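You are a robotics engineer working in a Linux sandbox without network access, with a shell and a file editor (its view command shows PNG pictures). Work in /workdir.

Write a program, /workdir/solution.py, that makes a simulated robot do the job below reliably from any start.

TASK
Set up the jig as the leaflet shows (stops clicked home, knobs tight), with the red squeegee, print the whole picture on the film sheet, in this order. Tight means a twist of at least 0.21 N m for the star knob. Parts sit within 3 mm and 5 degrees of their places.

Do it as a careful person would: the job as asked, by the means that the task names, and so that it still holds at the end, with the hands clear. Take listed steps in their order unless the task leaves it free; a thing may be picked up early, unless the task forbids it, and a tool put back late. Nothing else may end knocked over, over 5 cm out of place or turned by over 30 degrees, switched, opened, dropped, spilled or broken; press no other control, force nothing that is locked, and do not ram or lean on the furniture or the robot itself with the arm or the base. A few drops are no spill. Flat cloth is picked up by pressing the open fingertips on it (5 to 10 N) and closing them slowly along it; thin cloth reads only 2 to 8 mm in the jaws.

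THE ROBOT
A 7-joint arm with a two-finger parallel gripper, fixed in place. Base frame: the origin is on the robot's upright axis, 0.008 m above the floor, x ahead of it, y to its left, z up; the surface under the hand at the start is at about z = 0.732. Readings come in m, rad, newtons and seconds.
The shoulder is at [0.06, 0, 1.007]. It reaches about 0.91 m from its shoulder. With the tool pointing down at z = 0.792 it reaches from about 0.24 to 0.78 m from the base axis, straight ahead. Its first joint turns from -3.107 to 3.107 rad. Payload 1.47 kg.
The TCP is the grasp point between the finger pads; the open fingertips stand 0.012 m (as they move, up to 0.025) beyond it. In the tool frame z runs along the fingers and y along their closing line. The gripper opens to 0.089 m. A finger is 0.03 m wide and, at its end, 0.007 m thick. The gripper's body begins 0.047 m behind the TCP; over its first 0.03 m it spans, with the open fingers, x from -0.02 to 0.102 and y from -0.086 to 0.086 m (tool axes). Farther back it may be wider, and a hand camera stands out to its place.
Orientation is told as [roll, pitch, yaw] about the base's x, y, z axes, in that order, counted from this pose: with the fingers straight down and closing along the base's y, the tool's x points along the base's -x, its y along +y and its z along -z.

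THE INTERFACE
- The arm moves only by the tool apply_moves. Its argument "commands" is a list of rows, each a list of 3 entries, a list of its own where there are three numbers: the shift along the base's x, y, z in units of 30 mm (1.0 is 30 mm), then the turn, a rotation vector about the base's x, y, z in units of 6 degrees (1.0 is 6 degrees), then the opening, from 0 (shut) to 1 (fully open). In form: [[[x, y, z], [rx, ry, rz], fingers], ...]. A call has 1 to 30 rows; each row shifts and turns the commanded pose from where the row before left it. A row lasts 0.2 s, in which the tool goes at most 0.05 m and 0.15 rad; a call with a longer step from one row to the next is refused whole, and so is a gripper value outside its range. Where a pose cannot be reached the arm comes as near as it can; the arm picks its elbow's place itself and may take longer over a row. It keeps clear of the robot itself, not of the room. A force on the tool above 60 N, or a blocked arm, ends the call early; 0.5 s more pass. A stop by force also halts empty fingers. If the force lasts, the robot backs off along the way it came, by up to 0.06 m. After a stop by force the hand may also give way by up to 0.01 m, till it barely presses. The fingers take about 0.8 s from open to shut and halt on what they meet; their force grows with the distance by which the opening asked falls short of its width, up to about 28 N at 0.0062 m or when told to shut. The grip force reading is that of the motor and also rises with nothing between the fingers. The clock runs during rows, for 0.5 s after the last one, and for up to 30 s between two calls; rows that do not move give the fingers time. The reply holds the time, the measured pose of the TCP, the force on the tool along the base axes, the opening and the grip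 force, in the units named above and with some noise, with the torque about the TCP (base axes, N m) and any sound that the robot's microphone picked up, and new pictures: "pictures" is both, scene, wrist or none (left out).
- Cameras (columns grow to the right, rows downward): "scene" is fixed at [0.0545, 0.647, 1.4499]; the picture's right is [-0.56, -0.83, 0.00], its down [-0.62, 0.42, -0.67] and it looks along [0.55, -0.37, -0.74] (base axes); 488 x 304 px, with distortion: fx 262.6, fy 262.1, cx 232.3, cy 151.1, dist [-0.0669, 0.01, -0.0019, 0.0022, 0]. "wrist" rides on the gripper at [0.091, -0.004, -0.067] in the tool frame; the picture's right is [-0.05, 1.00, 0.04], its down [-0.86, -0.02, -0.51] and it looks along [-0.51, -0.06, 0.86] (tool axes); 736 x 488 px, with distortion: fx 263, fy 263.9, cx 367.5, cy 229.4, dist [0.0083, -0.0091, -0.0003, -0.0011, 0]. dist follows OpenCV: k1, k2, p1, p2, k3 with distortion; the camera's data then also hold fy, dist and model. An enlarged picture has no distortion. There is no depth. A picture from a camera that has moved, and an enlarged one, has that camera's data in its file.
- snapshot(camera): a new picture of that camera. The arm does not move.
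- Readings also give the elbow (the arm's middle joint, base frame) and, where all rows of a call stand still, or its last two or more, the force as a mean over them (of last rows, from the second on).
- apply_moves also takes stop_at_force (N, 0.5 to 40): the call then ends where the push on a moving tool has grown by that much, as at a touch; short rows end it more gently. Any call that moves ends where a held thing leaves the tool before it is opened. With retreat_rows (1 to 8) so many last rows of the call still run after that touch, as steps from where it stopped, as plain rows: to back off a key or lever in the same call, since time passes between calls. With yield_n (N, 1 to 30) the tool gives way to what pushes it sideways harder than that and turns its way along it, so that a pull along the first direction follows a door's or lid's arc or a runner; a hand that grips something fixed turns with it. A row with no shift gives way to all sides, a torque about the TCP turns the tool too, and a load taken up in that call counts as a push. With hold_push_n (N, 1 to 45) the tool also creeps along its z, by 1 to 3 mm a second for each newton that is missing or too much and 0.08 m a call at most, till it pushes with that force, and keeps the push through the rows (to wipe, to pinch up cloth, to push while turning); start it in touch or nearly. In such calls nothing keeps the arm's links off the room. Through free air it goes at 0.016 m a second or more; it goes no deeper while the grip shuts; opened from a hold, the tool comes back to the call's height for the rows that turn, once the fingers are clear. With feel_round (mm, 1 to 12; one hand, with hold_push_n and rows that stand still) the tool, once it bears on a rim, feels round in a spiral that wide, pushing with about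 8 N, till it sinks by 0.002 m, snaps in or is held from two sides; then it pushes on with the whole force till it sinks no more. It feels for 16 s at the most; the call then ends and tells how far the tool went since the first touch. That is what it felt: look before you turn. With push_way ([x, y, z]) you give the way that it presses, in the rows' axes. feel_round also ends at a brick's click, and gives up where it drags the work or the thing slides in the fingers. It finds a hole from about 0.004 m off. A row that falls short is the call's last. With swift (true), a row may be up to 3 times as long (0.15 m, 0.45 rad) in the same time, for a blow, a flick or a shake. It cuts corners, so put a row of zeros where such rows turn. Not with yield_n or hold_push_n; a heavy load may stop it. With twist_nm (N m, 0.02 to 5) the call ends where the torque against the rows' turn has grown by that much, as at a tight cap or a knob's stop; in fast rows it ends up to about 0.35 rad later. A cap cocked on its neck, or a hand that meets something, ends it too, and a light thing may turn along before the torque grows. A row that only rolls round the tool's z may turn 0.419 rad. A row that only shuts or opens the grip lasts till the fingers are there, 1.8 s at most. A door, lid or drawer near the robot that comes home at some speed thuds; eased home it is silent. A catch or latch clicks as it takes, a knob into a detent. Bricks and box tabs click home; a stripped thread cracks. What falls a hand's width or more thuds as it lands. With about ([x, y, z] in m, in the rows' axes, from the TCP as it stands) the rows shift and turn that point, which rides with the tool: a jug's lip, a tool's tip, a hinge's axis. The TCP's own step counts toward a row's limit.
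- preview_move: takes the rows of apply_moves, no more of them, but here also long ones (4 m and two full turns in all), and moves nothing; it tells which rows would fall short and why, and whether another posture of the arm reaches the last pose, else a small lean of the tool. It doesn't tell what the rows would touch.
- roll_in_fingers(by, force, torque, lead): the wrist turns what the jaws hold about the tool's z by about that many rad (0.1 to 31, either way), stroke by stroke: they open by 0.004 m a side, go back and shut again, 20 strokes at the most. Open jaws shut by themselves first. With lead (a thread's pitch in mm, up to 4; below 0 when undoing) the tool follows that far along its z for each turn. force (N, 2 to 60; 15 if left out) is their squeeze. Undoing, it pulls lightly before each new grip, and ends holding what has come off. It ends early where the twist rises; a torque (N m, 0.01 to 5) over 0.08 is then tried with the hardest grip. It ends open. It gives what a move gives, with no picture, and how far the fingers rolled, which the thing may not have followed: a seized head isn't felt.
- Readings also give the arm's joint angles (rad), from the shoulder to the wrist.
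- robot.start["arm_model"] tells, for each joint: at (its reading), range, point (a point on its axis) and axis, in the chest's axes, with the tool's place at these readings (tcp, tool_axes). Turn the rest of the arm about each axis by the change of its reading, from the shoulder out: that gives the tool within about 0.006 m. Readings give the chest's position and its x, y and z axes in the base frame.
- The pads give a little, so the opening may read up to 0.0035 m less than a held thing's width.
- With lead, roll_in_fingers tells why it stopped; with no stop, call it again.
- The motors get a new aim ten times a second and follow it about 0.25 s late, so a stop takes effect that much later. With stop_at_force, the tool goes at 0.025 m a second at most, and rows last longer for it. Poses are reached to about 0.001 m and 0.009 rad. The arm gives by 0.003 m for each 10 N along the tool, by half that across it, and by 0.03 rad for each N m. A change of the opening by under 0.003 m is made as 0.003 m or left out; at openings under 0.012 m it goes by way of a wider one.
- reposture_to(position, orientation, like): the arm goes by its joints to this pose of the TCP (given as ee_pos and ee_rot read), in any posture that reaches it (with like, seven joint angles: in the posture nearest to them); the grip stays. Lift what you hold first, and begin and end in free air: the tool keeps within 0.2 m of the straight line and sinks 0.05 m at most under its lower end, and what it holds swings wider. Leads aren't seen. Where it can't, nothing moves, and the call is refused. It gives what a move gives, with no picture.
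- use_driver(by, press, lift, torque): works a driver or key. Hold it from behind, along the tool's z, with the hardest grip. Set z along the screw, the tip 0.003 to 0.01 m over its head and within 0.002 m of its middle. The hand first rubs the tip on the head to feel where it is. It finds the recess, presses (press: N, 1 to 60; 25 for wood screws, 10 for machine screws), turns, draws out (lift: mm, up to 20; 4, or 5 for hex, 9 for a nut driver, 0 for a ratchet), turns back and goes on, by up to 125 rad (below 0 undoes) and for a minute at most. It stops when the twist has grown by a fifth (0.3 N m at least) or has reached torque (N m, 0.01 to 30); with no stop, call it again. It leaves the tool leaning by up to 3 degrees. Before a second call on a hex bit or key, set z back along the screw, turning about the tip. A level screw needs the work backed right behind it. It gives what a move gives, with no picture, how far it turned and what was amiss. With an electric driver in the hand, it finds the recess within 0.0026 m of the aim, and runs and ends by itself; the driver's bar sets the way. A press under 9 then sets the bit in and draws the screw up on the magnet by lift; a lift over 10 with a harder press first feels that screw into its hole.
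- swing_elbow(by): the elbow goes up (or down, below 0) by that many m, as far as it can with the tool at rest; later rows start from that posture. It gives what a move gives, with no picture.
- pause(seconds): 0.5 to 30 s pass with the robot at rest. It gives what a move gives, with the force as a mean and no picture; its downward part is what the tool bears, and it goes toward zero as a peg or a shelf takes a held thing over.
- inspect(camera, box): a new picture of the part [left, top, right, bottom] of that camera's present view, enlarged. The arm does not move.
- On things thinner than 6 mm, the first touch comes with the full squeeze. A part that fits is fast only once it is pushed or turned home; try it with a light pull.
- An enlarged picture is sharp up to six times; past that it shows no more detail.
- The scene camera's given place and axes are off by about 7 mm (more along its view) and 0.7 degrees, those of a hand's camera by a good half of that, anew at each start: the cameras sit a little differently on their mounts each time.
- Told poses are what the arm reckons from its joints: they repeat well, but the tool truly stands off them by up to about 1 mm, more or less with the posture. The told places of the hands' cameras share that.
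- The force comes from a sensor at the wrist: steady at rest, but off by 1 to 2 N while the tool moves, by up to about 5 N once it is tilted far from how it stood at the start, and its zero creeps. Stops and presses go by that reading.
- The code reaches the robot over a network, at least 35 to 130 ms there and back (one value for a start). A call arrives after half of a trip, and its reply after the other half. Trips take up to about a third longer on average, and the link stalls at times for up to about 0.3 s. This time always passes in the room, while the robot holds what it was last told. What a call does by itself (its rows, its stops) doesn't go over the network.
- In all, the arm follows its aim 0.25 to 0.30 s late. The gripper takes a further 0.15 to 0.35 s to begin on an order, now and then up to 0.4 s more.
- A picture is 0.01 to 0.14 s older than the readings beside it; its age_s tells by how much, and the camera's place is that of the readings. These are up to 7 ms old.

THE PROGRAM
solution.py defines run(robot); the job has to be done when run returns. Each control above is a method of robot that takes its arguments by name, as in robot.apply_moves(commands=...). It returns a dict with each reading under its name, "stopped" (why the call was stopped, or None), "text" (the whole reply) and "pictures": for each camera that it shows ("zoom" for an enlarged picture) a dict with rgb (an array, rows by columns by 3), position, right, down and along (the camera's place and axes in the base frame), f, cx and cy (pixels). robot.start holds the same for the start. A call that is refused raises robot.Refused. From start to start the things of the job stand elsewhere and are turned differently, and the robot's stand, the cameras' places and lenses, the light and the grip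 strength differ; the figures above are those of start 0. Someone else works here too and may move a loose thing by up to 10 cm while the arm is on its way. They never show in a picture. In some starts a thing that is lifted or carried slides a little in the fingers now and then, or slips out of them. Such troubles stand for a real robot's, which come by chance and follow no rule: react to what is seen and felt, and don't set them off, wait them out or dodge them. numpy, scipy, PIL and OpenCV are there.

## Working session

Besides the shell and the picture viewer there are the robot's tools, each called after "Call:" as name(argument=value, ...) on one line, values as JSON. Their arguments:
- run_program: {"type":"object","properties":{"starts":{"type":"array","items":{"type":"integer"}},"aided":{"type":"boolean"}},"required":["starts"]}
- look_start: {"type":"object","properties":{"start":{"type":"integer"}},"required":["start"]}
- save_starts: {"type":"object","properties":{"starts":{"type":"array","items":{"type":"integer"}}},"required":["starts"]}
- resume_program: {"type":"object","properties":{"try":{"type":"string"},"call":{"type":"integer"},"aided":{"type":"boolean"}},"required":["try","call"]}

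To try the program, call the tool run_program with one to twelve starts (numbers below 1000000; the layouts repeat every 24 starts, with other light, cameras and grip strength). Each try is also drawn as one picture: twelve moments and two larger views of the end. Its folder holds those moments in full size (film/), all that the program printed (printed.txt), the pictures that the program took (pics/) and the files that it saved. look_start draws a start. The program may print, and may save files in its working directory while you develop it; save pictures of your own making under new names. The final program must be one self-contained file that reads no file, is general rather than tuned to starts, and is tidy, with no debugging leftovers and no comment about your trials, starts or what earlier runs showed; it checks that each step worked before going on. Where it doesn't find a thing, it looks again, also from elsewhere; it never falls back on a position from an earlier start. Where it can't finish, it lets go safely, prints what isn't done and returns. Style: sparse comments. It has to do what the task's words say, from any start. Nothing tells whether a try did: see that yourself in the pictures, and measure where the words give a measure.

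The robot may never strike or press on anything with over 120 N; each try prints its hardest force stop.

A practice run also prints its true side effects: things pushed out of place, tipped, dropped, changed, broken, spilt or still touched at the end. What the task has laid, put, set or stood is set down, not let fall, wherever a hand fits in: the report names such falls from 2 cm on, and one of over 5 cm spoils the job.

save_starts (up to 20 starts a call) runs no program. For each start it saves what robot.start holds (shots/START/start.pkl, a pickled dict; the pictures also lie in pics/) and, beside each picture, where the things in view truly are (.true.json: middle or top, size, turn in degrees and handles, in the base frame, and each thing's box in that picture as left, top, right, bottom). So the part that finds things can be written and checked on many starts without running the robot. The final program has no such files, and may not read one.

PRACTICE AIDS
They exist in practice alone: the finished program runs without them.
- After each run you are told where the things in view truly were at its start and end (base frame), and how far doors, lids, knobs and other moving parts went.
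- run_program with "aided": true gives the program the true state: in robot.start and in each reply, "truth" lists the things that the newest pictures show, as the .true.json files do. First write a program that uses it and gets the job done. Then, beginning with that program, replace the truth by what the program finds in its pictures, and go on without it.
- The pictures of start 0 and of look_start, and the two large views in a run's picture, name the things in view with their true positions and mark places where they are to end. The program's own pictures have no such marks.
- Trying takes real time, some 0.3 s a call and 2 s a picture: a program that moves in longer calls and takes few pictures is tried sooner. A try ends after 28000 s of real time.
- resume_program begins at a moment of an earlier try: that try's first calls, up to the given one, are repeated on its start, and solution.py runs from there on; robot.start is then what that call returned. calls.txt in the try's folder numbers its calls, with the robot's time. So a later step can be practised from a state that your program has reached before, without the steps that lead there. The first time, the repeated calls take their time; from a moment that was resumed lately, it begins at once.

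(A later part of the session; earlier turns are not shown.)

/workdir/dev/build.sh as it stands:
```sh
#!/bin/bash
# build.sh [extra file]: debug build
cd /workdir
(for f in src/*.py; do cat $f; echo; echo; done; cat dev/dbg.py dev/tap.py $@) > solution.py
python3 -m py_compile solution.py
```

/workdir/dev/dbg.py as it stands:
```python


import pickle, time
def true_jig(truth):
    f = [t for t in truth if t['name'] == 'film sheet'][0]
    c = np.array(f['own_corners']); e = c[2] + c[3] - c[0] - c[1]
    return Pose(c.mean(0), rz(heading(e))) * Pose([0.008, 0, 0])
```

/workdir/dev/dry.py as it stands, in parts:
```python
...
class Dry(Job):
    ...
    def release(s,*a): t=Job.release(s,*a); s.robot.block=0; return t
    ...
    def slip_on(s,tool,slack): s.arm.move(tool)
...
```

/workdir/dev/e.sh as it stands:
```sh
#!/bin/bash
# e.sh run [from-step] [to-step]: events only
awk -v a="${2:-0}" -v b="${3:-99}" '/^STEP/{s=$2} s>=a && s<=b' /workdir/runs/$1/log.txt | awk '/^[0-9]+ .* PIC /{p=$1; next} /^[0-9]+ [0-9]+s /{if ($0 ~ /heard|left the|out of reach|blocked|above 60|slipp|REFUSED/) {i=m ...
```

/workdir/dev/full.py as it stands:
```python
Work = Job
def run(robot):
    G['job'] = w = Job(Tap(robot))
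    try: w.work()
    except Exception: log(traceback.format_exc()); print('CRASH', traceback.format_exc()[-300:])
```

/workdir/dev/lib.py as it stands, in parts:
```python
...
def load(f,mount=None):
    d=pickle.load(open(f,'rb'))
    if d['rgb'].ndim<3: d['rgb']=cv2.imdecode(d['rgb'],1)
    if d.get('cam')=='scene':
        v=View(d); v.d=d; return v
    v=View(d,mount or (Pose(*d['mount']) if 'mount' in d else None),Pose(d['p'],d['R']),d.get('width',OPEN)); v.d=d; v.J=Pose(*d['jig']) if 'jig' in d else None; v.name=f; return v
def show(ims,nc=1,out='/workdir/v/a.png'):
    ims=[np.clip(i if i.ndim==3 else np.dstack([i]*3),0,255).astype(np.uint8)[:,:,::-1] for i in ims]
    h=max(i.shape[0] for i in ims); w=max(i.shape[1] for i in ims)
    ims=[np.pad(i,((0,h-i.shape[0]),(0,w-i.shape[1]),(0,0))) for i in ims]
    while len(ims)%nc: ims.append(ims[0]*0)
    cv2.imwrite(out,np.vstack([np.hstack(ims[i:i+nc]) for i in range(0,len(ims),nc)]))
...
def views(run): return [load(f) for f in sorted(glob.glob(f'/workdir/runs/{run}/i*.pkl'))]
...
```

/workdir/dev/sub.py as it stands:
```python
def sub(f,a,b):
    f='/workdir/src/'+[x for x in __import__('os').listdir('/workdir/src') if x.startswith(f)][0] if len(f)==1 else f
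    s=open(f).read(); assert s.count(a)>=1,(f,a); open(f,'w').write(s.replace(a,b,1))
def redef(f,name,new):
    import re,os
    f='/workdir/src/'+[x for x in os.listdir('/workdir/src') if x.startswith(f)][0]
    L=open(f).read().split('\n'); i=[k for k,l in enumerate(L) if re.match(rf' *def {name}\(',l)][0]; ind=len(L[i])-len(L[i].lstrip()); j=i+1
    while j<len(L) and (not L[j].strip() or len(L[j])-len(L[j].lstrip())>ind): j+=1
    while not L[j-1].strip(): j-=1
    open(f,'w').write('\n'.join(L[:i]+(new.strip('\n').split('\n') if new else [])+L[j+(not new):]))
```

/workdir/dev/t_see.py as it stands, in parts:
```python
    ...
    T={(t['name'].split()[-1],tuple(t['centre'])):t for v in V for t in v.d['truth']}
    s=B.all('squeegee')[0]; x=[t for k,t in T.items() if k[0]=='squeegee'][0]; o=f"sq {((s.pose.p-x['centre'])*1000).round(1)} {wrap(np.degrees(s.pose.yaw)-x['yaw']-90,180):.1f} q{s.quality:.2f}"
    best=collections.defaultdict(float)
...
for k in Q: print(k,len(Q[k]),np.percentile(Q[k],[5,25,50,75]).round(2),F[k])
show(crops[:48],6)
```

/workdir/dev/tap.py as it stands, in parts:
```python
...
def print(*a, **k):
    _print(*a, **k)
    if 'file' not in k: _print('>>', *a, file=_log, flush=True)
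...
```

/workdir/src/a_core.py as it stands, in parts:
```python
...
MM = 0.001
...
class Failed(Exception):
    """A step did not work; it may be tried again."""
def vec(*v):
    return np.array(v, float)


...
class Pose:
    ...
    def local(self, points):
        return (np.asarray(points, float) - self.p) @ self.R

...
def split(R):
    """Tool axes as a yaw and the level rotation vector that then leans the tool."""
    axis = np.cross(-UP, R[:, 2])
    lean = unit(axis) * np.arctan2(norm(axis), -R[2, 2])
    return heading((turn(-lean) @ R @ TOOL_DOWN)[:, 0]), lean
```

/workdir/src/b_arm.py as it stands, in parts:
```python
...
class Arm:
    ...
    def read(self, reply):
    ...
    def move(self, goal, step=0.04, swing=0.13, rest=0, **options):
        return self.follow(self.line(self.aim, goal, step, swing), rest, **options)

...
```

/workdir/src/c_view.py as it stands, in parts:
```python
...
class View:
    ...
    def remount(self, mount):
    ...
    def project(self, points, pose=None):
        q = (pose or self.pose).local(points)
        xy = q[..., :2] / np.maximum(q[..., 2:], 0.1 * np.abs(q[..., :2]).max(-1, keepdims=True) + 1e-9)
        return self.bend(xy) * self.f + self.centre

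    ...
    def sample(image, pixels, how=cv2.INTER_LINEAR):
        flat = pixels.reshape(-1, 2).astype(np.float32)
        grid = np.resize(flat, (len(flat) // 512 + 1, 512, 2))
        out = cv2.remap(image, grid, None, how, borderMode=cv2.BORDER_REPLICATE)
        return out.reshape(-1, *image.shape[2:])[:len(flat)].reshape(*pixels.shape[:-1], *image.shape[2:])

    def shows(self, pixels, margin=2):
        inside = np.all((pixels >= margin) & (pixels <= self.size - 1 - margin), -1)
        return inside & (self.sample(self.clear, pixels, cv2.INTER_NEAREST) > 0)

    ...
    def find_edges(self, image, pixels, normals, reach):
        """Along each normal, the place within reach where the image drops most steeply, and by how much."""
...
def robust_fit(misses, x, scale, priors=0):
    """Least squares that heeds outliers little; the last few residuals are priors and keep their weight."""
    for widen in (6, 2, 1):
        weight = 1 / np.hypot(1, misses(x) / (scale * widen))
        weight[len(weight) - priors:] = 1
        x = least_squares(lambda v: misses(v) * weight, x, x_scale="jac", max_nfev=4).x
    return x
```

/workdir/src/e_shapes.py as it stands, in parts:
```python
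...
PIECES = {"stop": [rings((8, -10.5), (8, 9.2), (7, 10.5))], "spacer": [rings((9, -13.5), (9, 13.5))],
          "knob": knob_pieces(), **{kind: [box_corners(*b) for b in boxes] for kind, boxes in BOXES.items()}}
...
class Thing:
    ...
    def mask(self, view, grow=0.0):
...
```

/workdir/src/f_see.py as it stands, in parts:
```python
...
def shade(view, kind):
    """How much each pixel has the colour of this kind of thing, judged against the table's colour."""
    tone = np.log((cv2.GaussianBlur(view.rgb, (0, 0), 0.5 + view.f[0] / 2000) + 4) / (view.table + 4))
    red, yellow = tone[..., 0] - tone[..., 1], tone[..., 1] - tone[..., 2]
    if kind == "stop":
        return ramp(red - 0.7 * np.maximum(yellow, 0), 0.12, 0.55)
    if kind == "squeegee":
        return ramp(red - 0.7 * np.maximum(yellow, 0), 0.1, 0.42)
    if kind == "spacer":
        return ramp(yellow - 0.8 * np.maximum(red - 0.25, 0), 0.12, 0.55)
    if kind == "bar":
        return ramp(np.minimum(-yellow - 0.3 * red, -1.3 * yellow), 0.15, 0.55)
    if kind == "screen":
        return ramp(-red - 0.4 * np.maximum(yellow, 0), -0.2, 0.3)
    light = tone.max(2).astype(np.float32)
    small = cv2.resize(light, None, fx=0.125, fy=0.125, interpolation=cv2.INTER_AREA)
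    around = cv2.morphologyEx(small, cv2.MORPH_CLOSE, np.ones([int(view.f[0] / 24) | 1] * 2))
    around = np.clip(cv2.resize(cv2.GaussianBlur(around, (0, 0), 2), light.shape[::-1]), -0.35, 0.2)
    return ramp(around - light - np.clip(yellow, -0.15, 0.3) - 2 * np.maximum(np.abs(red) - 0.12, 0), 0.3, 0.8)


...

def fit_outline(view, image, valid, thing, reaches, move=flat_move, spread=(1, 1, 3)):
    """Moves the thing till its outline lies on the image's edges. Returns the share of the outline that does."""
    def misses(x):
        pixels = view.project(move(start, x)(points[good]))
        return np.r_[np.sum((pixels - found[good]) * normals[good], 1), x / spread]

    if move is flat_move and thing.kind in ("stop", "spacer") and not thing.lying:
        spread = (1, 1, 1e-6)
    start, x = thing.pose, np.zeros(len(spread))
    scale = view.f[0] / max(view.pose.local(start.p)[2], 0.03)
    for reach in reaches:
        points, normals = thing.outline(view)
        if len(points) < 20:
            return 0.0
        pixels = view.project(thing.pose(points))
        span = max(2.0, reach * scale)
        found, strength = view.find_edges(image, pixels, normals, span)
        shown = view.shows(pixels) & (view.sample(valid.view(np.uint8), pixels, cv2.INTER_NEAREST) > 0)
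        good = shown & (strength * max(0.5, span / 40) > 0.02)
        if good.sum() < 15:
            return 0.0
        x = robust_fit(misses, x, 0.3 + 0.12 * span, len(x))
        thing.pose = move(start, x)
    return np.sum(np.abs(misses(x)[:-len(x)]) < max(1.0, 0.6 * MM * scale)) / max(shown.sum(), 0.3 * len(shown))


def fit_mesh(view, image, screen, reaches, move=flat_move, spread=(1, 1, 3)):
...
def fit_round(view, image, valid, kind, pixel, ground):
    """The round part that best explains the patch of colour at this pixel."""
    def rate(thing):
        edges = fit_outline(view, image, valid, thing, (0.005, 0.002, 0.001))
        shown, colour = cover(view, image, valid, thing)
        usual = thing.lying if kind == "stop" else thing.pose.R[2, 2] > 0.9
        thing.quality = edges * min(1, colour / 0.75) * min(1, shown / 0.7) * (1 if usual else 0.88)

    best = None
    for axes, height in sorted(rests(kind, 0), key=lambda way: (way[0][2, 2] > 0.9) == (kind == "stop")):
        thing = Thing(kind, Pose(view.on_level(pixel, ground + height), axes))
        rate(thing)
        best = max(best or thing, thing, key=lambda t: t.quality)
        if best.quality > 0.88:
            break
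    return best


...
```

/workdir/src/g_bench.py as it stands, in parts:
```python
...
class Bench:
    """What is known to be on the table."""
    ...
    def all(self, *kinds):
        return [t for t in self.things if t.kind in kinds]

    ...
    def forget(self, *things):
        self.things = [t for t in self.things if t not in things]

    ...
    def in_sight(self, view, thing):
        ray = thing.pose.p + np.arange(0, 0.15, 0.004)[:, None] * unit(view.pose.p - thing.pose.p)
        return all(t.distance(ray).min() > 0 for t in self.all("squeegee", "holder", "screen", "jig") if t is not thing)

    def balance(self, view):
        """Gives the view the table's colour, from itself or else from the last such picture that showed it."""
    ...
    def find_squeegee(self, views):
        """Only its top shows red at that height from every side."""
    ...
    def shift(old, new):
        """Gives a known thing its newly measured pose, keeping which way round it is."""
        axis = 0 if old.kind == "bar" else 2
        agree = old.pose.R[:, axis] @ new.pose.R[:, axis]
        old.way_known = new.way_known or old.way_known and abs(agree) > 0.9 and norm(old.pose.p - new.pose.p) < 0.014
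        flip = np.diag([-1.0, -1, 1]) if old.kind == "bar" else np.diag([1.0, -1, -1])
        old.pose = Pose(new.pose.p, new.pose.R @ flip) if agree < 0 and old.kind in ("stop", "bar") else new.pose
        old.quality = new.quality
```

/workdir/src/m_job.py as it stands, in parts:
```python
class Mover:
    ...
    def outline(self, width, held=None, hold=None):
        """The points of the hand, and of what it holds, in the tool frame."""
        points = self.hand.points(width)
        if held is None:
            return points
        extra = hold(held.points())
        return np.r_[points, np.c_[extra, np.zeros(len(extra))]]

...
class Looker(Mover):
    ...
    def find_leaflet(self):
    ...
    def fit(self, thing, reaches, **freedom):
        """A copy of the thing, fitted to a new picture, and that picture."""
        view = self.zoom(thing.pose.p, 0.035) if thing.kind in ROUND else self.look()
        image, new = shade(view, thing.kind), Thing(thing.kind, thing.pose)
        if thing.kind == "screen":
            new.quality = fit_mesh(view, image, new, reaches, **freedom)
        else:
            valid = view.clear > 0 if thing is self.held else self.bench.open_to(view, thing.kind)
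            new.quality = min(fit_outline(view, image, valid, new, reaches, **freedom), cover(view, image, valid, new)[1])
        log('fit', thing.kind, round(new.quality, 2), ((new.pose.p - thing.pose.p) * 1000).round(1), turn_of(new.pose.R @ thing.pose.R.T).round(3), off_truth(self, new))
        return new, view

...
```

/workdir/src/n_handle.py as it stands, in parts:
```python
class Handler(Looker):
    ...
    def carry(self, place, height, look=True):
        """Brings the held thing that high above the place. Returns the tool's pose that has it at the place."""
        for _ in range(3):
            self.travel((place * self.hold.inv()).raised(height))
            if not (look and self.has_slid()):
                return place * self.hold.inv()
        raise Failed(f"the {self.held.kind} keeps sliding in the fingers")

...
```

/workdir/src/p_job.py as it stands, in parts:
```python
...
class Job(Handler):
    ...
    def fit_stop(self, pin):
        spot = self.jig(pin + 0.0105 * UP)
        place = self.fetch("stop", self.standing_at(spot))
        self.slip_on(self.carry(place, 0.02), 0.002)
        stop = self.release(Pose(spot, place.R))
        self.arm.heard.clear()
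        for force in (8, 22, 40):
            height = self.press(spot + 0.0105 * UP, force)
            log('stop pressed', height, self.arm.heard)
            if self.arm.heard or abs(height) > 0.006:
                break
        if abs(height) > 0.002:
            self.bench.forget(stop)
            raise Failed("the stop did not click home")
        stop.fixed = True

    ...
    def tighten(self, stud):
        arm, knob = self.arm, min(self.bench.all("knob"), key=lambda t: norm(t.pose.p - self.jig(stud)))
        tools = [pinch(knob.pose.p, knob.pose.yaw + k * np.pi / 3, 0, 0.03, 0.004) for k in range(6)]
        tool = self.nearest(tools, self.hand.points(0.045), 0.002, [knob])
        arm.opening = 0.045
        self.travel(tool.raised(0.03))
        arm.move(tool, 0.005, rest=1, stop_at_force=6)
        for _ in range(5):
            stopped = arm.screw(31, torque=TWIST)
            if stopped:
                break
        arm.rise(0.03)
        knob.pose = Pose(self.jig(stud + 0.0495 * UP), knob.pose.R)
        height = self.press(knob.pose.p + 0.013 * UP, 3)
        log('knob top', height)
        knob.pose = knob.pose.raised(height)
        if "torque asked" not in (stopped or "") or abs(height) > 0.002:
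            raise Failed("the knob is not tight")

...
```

View /workdir/v/a.png

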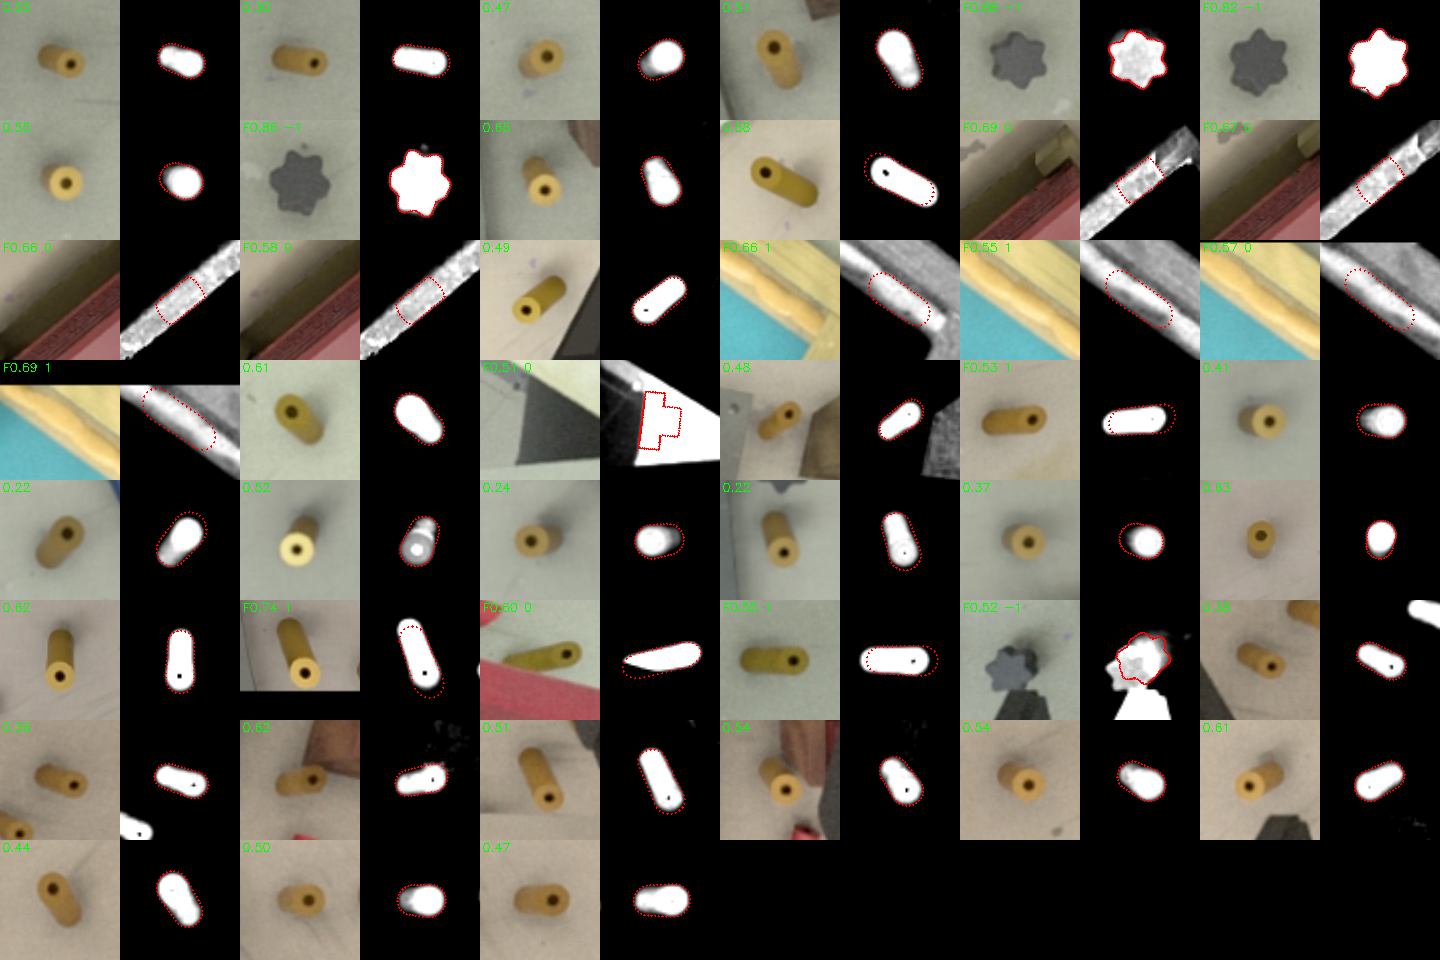

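```bash
cd /workdir && cat > dev/cache.py <<'EOF'
exec(open('dev/lib.py').read())
def log(*a): pass
def survey_of(run):
    V=[v for v in views(run)[:14] if v.d['kind']=='wrist']; M=Pose(*V[8].d['mount'])
    for v in V: v.remount(M)
    B=Bench(V[8].J,vec(.06,0,1))
    for v in V: B.balance(v)
    old=run<'009'; S=[V[0]]+(V[6:11] if old else V[7:12]); f=f'/tmp/sv_{run}.pkl'
    if os.path.exists(f): B.things=[Thing(k,Pose(p,R),1,s) for k,p,R,s in pickle.load(open(f,'rb'))]
    else:
        B.find_squeegee(S); B.find_leaflet(V[11] if old else V[6])
        pickle.dump([(t.kind,t.pose.p,t.pose.R,np.abs(t.corners).max()/np.abs(np.concatenate(PIECES[t.kind])).max()) for t in B.things],open(f,'wb'))
    T={(t['name'].split()[-1],tuple(t['centre'])):t for v in V for t in v.d['truth']}
    return B,S,T
EOF
cat > /tmp/c.py <<'EOF'
exec(open('dev/cache.py').read())
for run in sys.argv[1:]:
    B,S,T=survey_of(run); A=[];Bk=[]
    for v in S:
        tone=np.log((cv2.GaussianBlur(v.rgb,(0,0),.6)+4)/(v.table+4)); ry=np.dstack([tone[...,0]-tone[...,1],tone[...,1]-tone[...,2]])
        for k,t in T.items():
            if k[0]=='spacer':
                th=Thing('spacer',Pose(k[1]))
                if not v.shows(v.project(th.pose(th.corners))).all() or not B.in_sight(v,th): continue
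                m=th.mask(v); m2=cv2.erode(m.astype(np.uint8),np.ones((5,5)))>0; ring=th.mask(v,.008)&~th.mask(v,.004)
                if m2.any(): A.append(ry[m2]); Bk.append(ry[ring])
    A=np.concatenate(A); Bk=np.concatenate(Bk)
    print(run,'red',np.percentile(A[:,0],[3,15,50,95]).round(2),'yel',np.percentile(A[:,1],[3,15,50,95]).round(2),'| around',np.percentile(Bk[:,0],[10,50,90]).round(2),np.percentile(Bk[:,1],[10,50,90]).round(2),S[0].table)
EOF
(python3 /tmp/c.py 008_start{1,2,4,5} & python3 /tmp/c.py 008_start{6,7,8,10} 021_start0; wait)
```

```text
008_start1 red [0.19 0.22 0.28 0.39] yel [0.36 0.53 0.66 0.99] | around [-0.01 -0.    0.01] [-0.02  0.    0.02] [126. 129. 111.]
008_start2 red [0.11 0.15 0.18 0.37] yel [0.64 0.83 1.04 1.38] | around [-0.    0.01  0.02] [-0.02  0.    0.02] [174. 162. 139.]
008_start4 red [0.16 0.18 0.22 0.29] yel [0.5  0.73 0.94 1.44] | around [-0.01  0.    0.02] [-0.01  0.02  0.06] [171. 177. 153.]
008_start5 red [-0.01  0.19  0.26  0.37] yel [0.08 0.57 0.82 1.22] | around [-0.01  0.    0.02] [-0.02  0.    0.02] [161. 154. 132.]Traceback (most recent call last):
  File "/tmp/c.py", line 3, in <module>
    B,S,T=survey_of(run); A=[];Bk=[]
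          ~~~~~~~~~^^^^^
  File "<string>", line 4, in survey_of
IndexError: list index out of range
```

```bash
cd /workdir && (python3 /tmp/c.py 008_start{7,8} & python3 /tmp/c.py 008_start10 021_start0; wait); dev/e.sh 021_start0 | head -120
```

```text
008_start7 red [0.12 0.21 0.24 0.32] yel [0.28 0.43 0.56 0.88] | around [-0.01 -0.    0.01] [-0.03 -0.01  0.01] [164. 168. 149.]
008_start8 red [0.1  0.16 0.22 0.44] yel [0.46 0.65 0.83 1.1 ] | around [-0.01  0.01  0.02] [-0.02  0.    0.02] [151. 141. 127.]
008_start10 red [0.16 0.19 0.22 0.36] yel [0.47 0.81 1.04 1.37] | around [-0.01  0.01  0.03] [-0.01  0.02  0.04] [154. 163. 142.]
021_start0 red [0.18 0.21 0.25 0.61] yel [-0.1   0.51  0.67  0.93] | around [-0.02 -0.    0.09] [-0.02 -0.    0.03] [136. 123. 102.]
 STEP 0 look over the table
jig 0.9754 [0.4997 0.1423 0.7499] 0.0792 [0.001 -0.0002 0.0792] [0.0055 0.0009 -0.0033] [-0.0042 0.0024 -0.0036]
leaflet [0.2767 -0.1154 0.1056 1.037 ] -0.7508
screen 0.5503 [(0.0766), (0.3398)] [(0.9948), (0.9948)]
 new screen [13. 374. 12.] 0.99 1.0
 new stop [62. -228. 8.] 0.89 0.0
 new stop [189. -113. 8.] 0.65 0.0
 new stop [74. -341. 8.] 0.96 0.0
 new knob [105. -563. 13.] 0.82 1.0
screen 0.2054 [(0.0193), (0.1021)] [(0.3418), (0.3418)]
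 new bar [-50. -467. 4.] 0.98 1.0
 new bar [-66. -384. 4.] 0.99 1.0
 new spacer [-14. -272. 13.] 0.62 1.0
 new knob [-128. -248. 13.] 0.75 1.0
 new knob [-109. -334. 13.] 0.76 1.0
 new spacer [116. -479. 13.] 0.8 1.0
 new knob [-101. -209. 13.] 0.97 1.0
screen 0.4567 [(0.0633), (0.2921)] [(0.9285), (0.7606)]
plate 0.0012
25 STEP 1 stop 1
 new spacer [-55. -248. 13.] 0.68 1.0
34 fit stop 0.98 [-3.5 -0.6 0. ] [0. 0. -0.005] T jig [1.5 -0.3 -1.2] tilt 90
36 fit stop 0.98 [3.3 -0.5 0. ] [-0. -0. -0.003] T jig [-1.7 0.4 -1.2] tilt 90
hole 0.9683 TRUE-way 1.00
38 fit stop 0.99 [-3.9 0.4 0. ] [0. -0. 0.001] T jig [2.1 -0.3 -1.2] tilt 90
44 fit stop 0.92 [-2.6 3.7 -0.4] [-0.014 -0.01 -0. ] T tool [3.3 -0.3 -1.7] tilt 0
slid 0.0047 T tool [0.1 -0.3 1.5] tilt 0
46 fit stop 0.89 [-0.2 0.3 0.1] [-0.009 -0.006 -0. ] T tool [3.2 0.2 -1.1] tilt 1
slid 0.0004 T tool [2.9 0.2 -1. ] tilt 1
slip_on -0.0017
52 133s fit_stop/press heard: snap stopped in row 13: the force on the tool changed by as much as was asked; the commanded pose now lies on the row's line, as far along a
stop pressed -0.0009 ['heard: snap']
46 STEP 2 stop 2
56 fit stop 0.99 [0.2 -1.6 0. ] [-0. 0. -0.022] T jig [1.2 0.3 -1.2] tilt 90
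58 fit stop 0.99 [0.7 -0.8 0. ] [-0. -0. -0.006] T jig [0.6 1.1 -1.2] tilt 90
hole 0.9693 TRUE-way 1.00
60 fit stop 0.99 [-0.7 0.9 0. ] [-0. -0. -0.004] T jig [1.2 0.2 -1.2] tilt 90
66 fit stop 0.99 [0.3 -0.2 0.1] [-0.002 -0.004 -0. ] T tool [1.4 0. 1.1] tilt 90
slid 0.0004 T tool [1. 0. 1.] tilt 90
72 fit stop 0.98 [-0.4 -0.5 0. ] [0. 0. -0.002] T jig [1.1 -0.5 -1.2] tilt 88
74 fit stop 0.94 [0.8 -1.8 0. ] [0. 0. -0.004] T jig [0.5 1.4 -1.2] tilt 88
79 fit stop 0.94 [-0.9 -2. -0.3] [-0.043 0.021 0. ] T tool [1.6 -0.4 0.4] tilt 3
slid 0.0027 T tool [-0. -0.4 1.8] tilt 3
81 fit stop 0.94 [-0.3 -0.7 0.1] [-0.009 0.004 0. ] T tool [2.6 -0.4 0.4] tilt 2
slid 0.0009 T tool [1.9 -0.4 0.7] tilt 2
slip_on -0.0033
83 195s fit_stop/release/jaws heard: snap
stop pressed -0.0010 []
stop pressed -0.0010 []
stop pressed -0.0010 []
81 STEP 3 stop 3
99 fit stop 0.98 [-0.3 -0.3 0. ] [-0. -0. 0.035] T jig [1.4 -0.3 -1.2] tilt 90
101 fit stop 0.98 [1.5 2.7 0. ] [-0. -0. 0.] T jig [-0.3 -2.9 -1.2] tilt 90
hole 0.9340 TRUE-way 0.96
103 fit stop 0.99 [1.1 -2.3 0. ] [0. -0. -0.002] T jig [-1.2 -0.5 -1.2] tilt 90
110 fit stop 0.99 [0.5 -0.4 0. ] [-0.004 -0.006 0. ] T tool [1.7 -0.4 0.9] tilt 90
slid 0.0006 T tool [1.1 -0.4 1. ] tilt 90
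116 fit stop 0.98 [-0.3 -0.4 0. ] [0. 0. -0.007] T jig [0.8 -0.5 -1.2] tilt 89
118 fit stop 0.92 [0.5 -2. 0. ] [0. 0. -0.003] T jig [0.5 1.6 -1.2] tilt 89
124 fit stop 0.95 [-0.8 -1.8 -0.6] [-0.016 0.007 -0. ] T tool [1.3 -0.1 1.1] tilt 2
slid 0.0022 T tool [-0.1 -0.1 2.6] tilt 2
126 fit stop 0.96 [-0.5 -1. -0.2] [-0.013 0.006 -0. ] T tool [2.2 0.2 0.4] tilt 1
slid 0.0013 T tool [1.3 0.2 1.2] tilt 1
127 294s fit_stop/slip_on heard: snap stopped in row 7: the force on the tool changed by as much as was asked; the commanded pose now lies on the row's line, as far along
slip_on -0.0033
stop pressed -0.0010 []
stop pressed -0.0009 []
stop pressed -0.0008 []
126 STEP 4 screen
screen 0.5481 [(0.1094), (0.3694)] [(1.0), (1.0)]
144 fit screen 1.0 [0. 0.1 0. ] [0. 0. -0.] T jig [0.4 1.1 -0.7] tilt 0
147 fit screen 0.75 [-1. -0.1 0. ] [0. 0. 0.] T jig [1.3 1.1 -0.7] tilt 0
153 fit screen 0.79 [0.1 -0.8 -0.1] [-0. -0. 0.] T tool [-0.5 0.4 3. ] tilt 1
slid 0.0007 T tool [0.3 0.4 3.1] tilt 1
screen down -0.0008
159 fit screen 1.0 [-0.4 0.4 0. ] [0. 0. -0.001] T jig [0.8 0.3 -1.7] tilt 0
159 STEP 5 spacer 1
162 fit spacer 0.84 [-0.4 -0.1 0. ] [0. 0. 0.] T jig [1.2 0.1 -0.7] tilt 0
164 fit spacer 0.85 [0.2 -0.5 0. ] [0. 0. 0.] T jig [1.1 0.6 -0.7] tilt 0
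169 fit spacer 0.76 [0. -0.3 0. ] [-0.002 -0. -0. ] T tool [1.1 -0. 1.5] tilt 0
slid 0.0002 T tool [0.8 -0. 1.5] tilt 0
slip_on 0.0002
173 fit spacer 0.8 [1.2 -1.4 0. ] [0. 0. -0.] T jig [-0.5 1.9 -0.7] tilt 0
173 STEP 6 spacer 2
176 fit spacer 0.84 [-0.3 -0.2 0. ] [0. 0. 0.] T jig [0.9 0.3 -0.7] tilt 0
178 fit spacer 0.85 [0. -1. 0.] [0. 0. -0.] T jig [0.9 1.2 -0.7] tilt 0
183 fit spacer 0.92 [-0. 0.2 0.1] [0.018 0.002 -0. ] T tool [1.3 -0.4 1.1] tilt 0
slid 0.0005 T tool [1.5 -0.4 0.9] tilt 0
slip_on 0.0001
188 fit spacer 0.79 [-0.1 -1.5 0. ] [0. 0. 0.] T jig [-0.7 1.4 -0.7] tilt 0
188 STEP 7 spacer 3
191 fit spacer 0.85 [-0.5 -0.1 0. ] [0. 0. 0.] T jig [1.2 -0.2 -0.7] tilt 0
193 fit spacer 0.85 [0.1 0.2 0. ] [0. 0. -0.] T jig [1.1 -0.4 -0.7] tilt 0
198 fit spacer 0.87 [-0. 0.3 0.2] [-0.013 -0.001 -0. ] T tool [1.3 0.3 0.8] tilt 0
slid 0.0005 T tool [1. 0.3 0.6] tilt 0
slip_on -0.0001
202 fit spacer 0.77 [-0.4 0.3 0. ] [0. 0. -0.] T jig [0.8 -1.8 -0.7] tilt 0
202 STEP 8 spacer 4
243 FAILED fit_spacer no spacer is to be seen
288 FAILED fit_spacer no spacer is to be seen
332 FAILED fit_spacer no spacer is to be seen
376 FAILED fit_spacer no spacer is to be seen
420 FAILED fit_spacer no spacer is to be seen
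>> Not done (no spacer is to be seen): spacer 4, bar 1, bar 2, knob 1, tighten knob 1, knob 2, tighten knob 2, knob 3, tighten knob 3, knob 4, tighten knob 4, print
```

```bash
cd /workdir && cat > /tmp/ed.py <<'EOF'
exec(open('/workdir/dev/sub.py').read())
sub('f','np.maximum(red - 0.25, 0), 0.12, 0.55)','np.maximum(red - 0.25, 0), 0.1, 0.48)')
redef('f','fit_outline','''
def fit_outline(view, image, valid, thing, reaches, move=flat_move, spread=(1, 1, 3)):
    """Moves the thing till its outline lies on the image's edges. Returns the share of the outline that does."""
    def misses(x):
        pixels = view.project(move(start, x)(points[good]))
        return np.r_[np.sum((pixels - found[good]) * normals[good], 1) + np.tanh(x[-1]), x / (*spread, 0.4)]

    if move is flat_move and thing.kind in ("stop", "spacer") and not thing.lying:
        spread = (1, 1, 1e-6)
    start, x = thing.pose, np.zeros(len(spread) + 1)
    scale = view.f[0] / max(view.pose.local(start.p)[2], 0.03)
    for reach in reaches:
        points, normals = thing.outline(view)
        if len(points) < 20:
            return 0.0
        pixels = view.project(thing.pose(points))
        span = max(2.0, reach * scale)
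        found, strength = view.find_edges(image, pixels, normals, span)
        shown = view.shows(pixels) & (view.sample(valid.view(np.uint8), pixels, cv2.INTER_NEAREST) > 0)
        good = shown & (strength * max(0.5, span / 40) > 0.02)
        if good.sum() < 15:
            return 0.0
        x = robust_fit(misses, x, 0.3 + 0.12 * span, len(x))
        thing.pose = move(start, x)
    return np.sum(np.abs(misses(x)[:-len(x)]) < max(1.0, 0.6 * MM * scale)) / max(shown.sum(), 0.3 * len(shown))
''')
sub('f','''        usual = thing.lying''','''        around = image[thing.mask(view, 0.005) & ~thing.mask(view, 0.002) & valid]
        apart = min(1, 1.2 - 1.3 * around.sum() / max(around.size, 1))
        usual = thing.lying''')
sub('f','edges * min(1, colour / 0.75) * min(1, shown / 0.7) * (1 if usual else 0.88)','edges * apart * min(1, colour / 0.75) * min(1, shown / 0.7) * (1 if usual else 0.85)')
sub('f','best.quality > 0.88','best.quality > 0.85')
sub('g','''old.kind in ("stop", "bar") else new.pose''','''(old.kind == "bar" or old.way_known) else new.pose''')
sub('p','''        self.slip_on(self.carry(place, 0.02), 0.002)
        stop = self.release(Pose(spot, place.R))
        self.arm.heard.clear()
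''','''        self.arm.heard.clear()
        self.slip_on(self.carry(place, 0.02), 0.002)
        stop = self.release(Pose(spot, place.R))
''')
sub('p','if self.arm.heard or abs(height)','if any("snap" in sound for sound in self.arm.heard) or abs(height)')
sub('p','''        if abs(height) > 0.002:
            self.bench.forget(stop)''','''        if abs(height) > 0.0025:
            self.bench.forget(stop)''')
sub('p','''or abs(height) > 0.002:
            raise Failed("the knob''','''or abs(height) > 0.003:
            raise Failed("the knob''')
s=open('/workdir/dev/t_see.py').read()
a=s.index("    V=[v for v in views(run)"); b=s.index("    s=B.all('squeegee')")
s=s[:a]+"    B,S,T=survey_of(run)\n"+s[b:]
s=s.replace("dev/lib.py","dev/cache.py").replace("show(crops[:48],6)","show(crops[:36],6,os.environ.get('OUT','/workdir/v/a.png'))")
open('/workdir/dev/t_see.py','w').write(s)
EOF
python3 /tmp/ed.py && dev/build.sh dev/full.py && (python3 dev/t_see.py spacer 008_start{1,2,4,5,7,8,10} 021_start0 & OUT=v/b.png python3 dev/t_see.py knob,stop 008_start{1,2,4,5,7,8,10} 021_start0; wait)
```

```text
008_start1 sq [-2.1  2.9 -0.9] 0.4 q1.00 sp1.00 sp1.00 sp1.00 sp1.00
008_start2 sq [ 0.5  1.6 -0.6] 0.4 q1.00 sp1.00 sp1.00 sp1.00 sp1.00
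008_start4 sq [-4.7  0.7 -1.5] -0.1 q1.00 sp1.00 sp1.00 sp0.97 sp1.00
008_start5 sq [-1.   3.  -1.4] 0.6 q1.00 sp1.00 sp1.00 sp1.00 sp1.00
008_start7 sq [-0.7 -2.1 -0.6] -0.9 q1.00 sp0.95 sp0.96 sp0.92 sp0.94
008_start8 sq [0.  4.3 0.1] 2.1 q1.00 sp1.00 sp1.00 sp1.00 sp1.00
008_start10 sq [ 0.8  3.5 -1.2] 0.7 q1.00 sp0.99 sp1.00 sp1.00 sp1.00
021_start0 sq [-2.3  1.2 -0.1] 0.4 q1.00 sp1.00 sp1.00 sp0.97 sp1.00
spacer 92 [0.73 0.92 1.   1.  ] [(0.54, 0.006), (0.53, 0.009), (0.52, 0.113), (0.5, 0.096), (0.5, 0.096), (0.52, 0.138), (0.52, 0.155), (0.5, 0.104), (0.63, 0.01)]
008_start1 sq [-2.1  2.9 -0.9] 0.4 q1.00 kn1.00 kn0.94 kn0.97 kn0.84 st1.00 st1.00 st1.00
008_start2 sq [ 0.5  1.6 -0.6] 0.4 q1.00 kn0.00 kn1.00 kn0.93 kn0.86 st1.00 st1.00 st1.00
008_start4 sq [-4.7  0.7 -1.5] -0.1 q1.00 kn0.95 kn0.89 kn0.85 kn0.93 st1.00 st1.00 st1.00
008_start5 sq [-1.   3.  -1.4] 0.6 q1.00 kn0.95 kn0.54 kn0.94 kn0.95 st1.00 st1.00 st1.00
008_start7 sq [-0.7 -2.1 -0.6] -0.9 q1.00 kn0.86 kn1.00 kn0.87 kn0.90 st0.83 st1.00 st1.00
008_start8 sq [0.  4.3 0.1] 2.1 q1.00 kn0.93 kn0.94 kn0.92 kn0.93 st1.00 st1.00 st1.00
008_start10 sq [ 0.8  3.5 -1.2] 0.7 q1.00 kn1.00 kn1.00 kn0.93 kn0.91 st1.00 st1.00 st1.00
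021_start0 sq [-2.3  1.2 -0.1] 0.4 q1.00 kn0.99 kn0.97 kn0.79 kn0.87 st1.00 st1.00 st1.00
knob 82 [0.62 0.75 0.85 0.92] [(0.53, 0.914)]
stop 82 [0.9  0.98 1.   1.  ] [(0.79, 0.004), (1.0, 0.004)]
```

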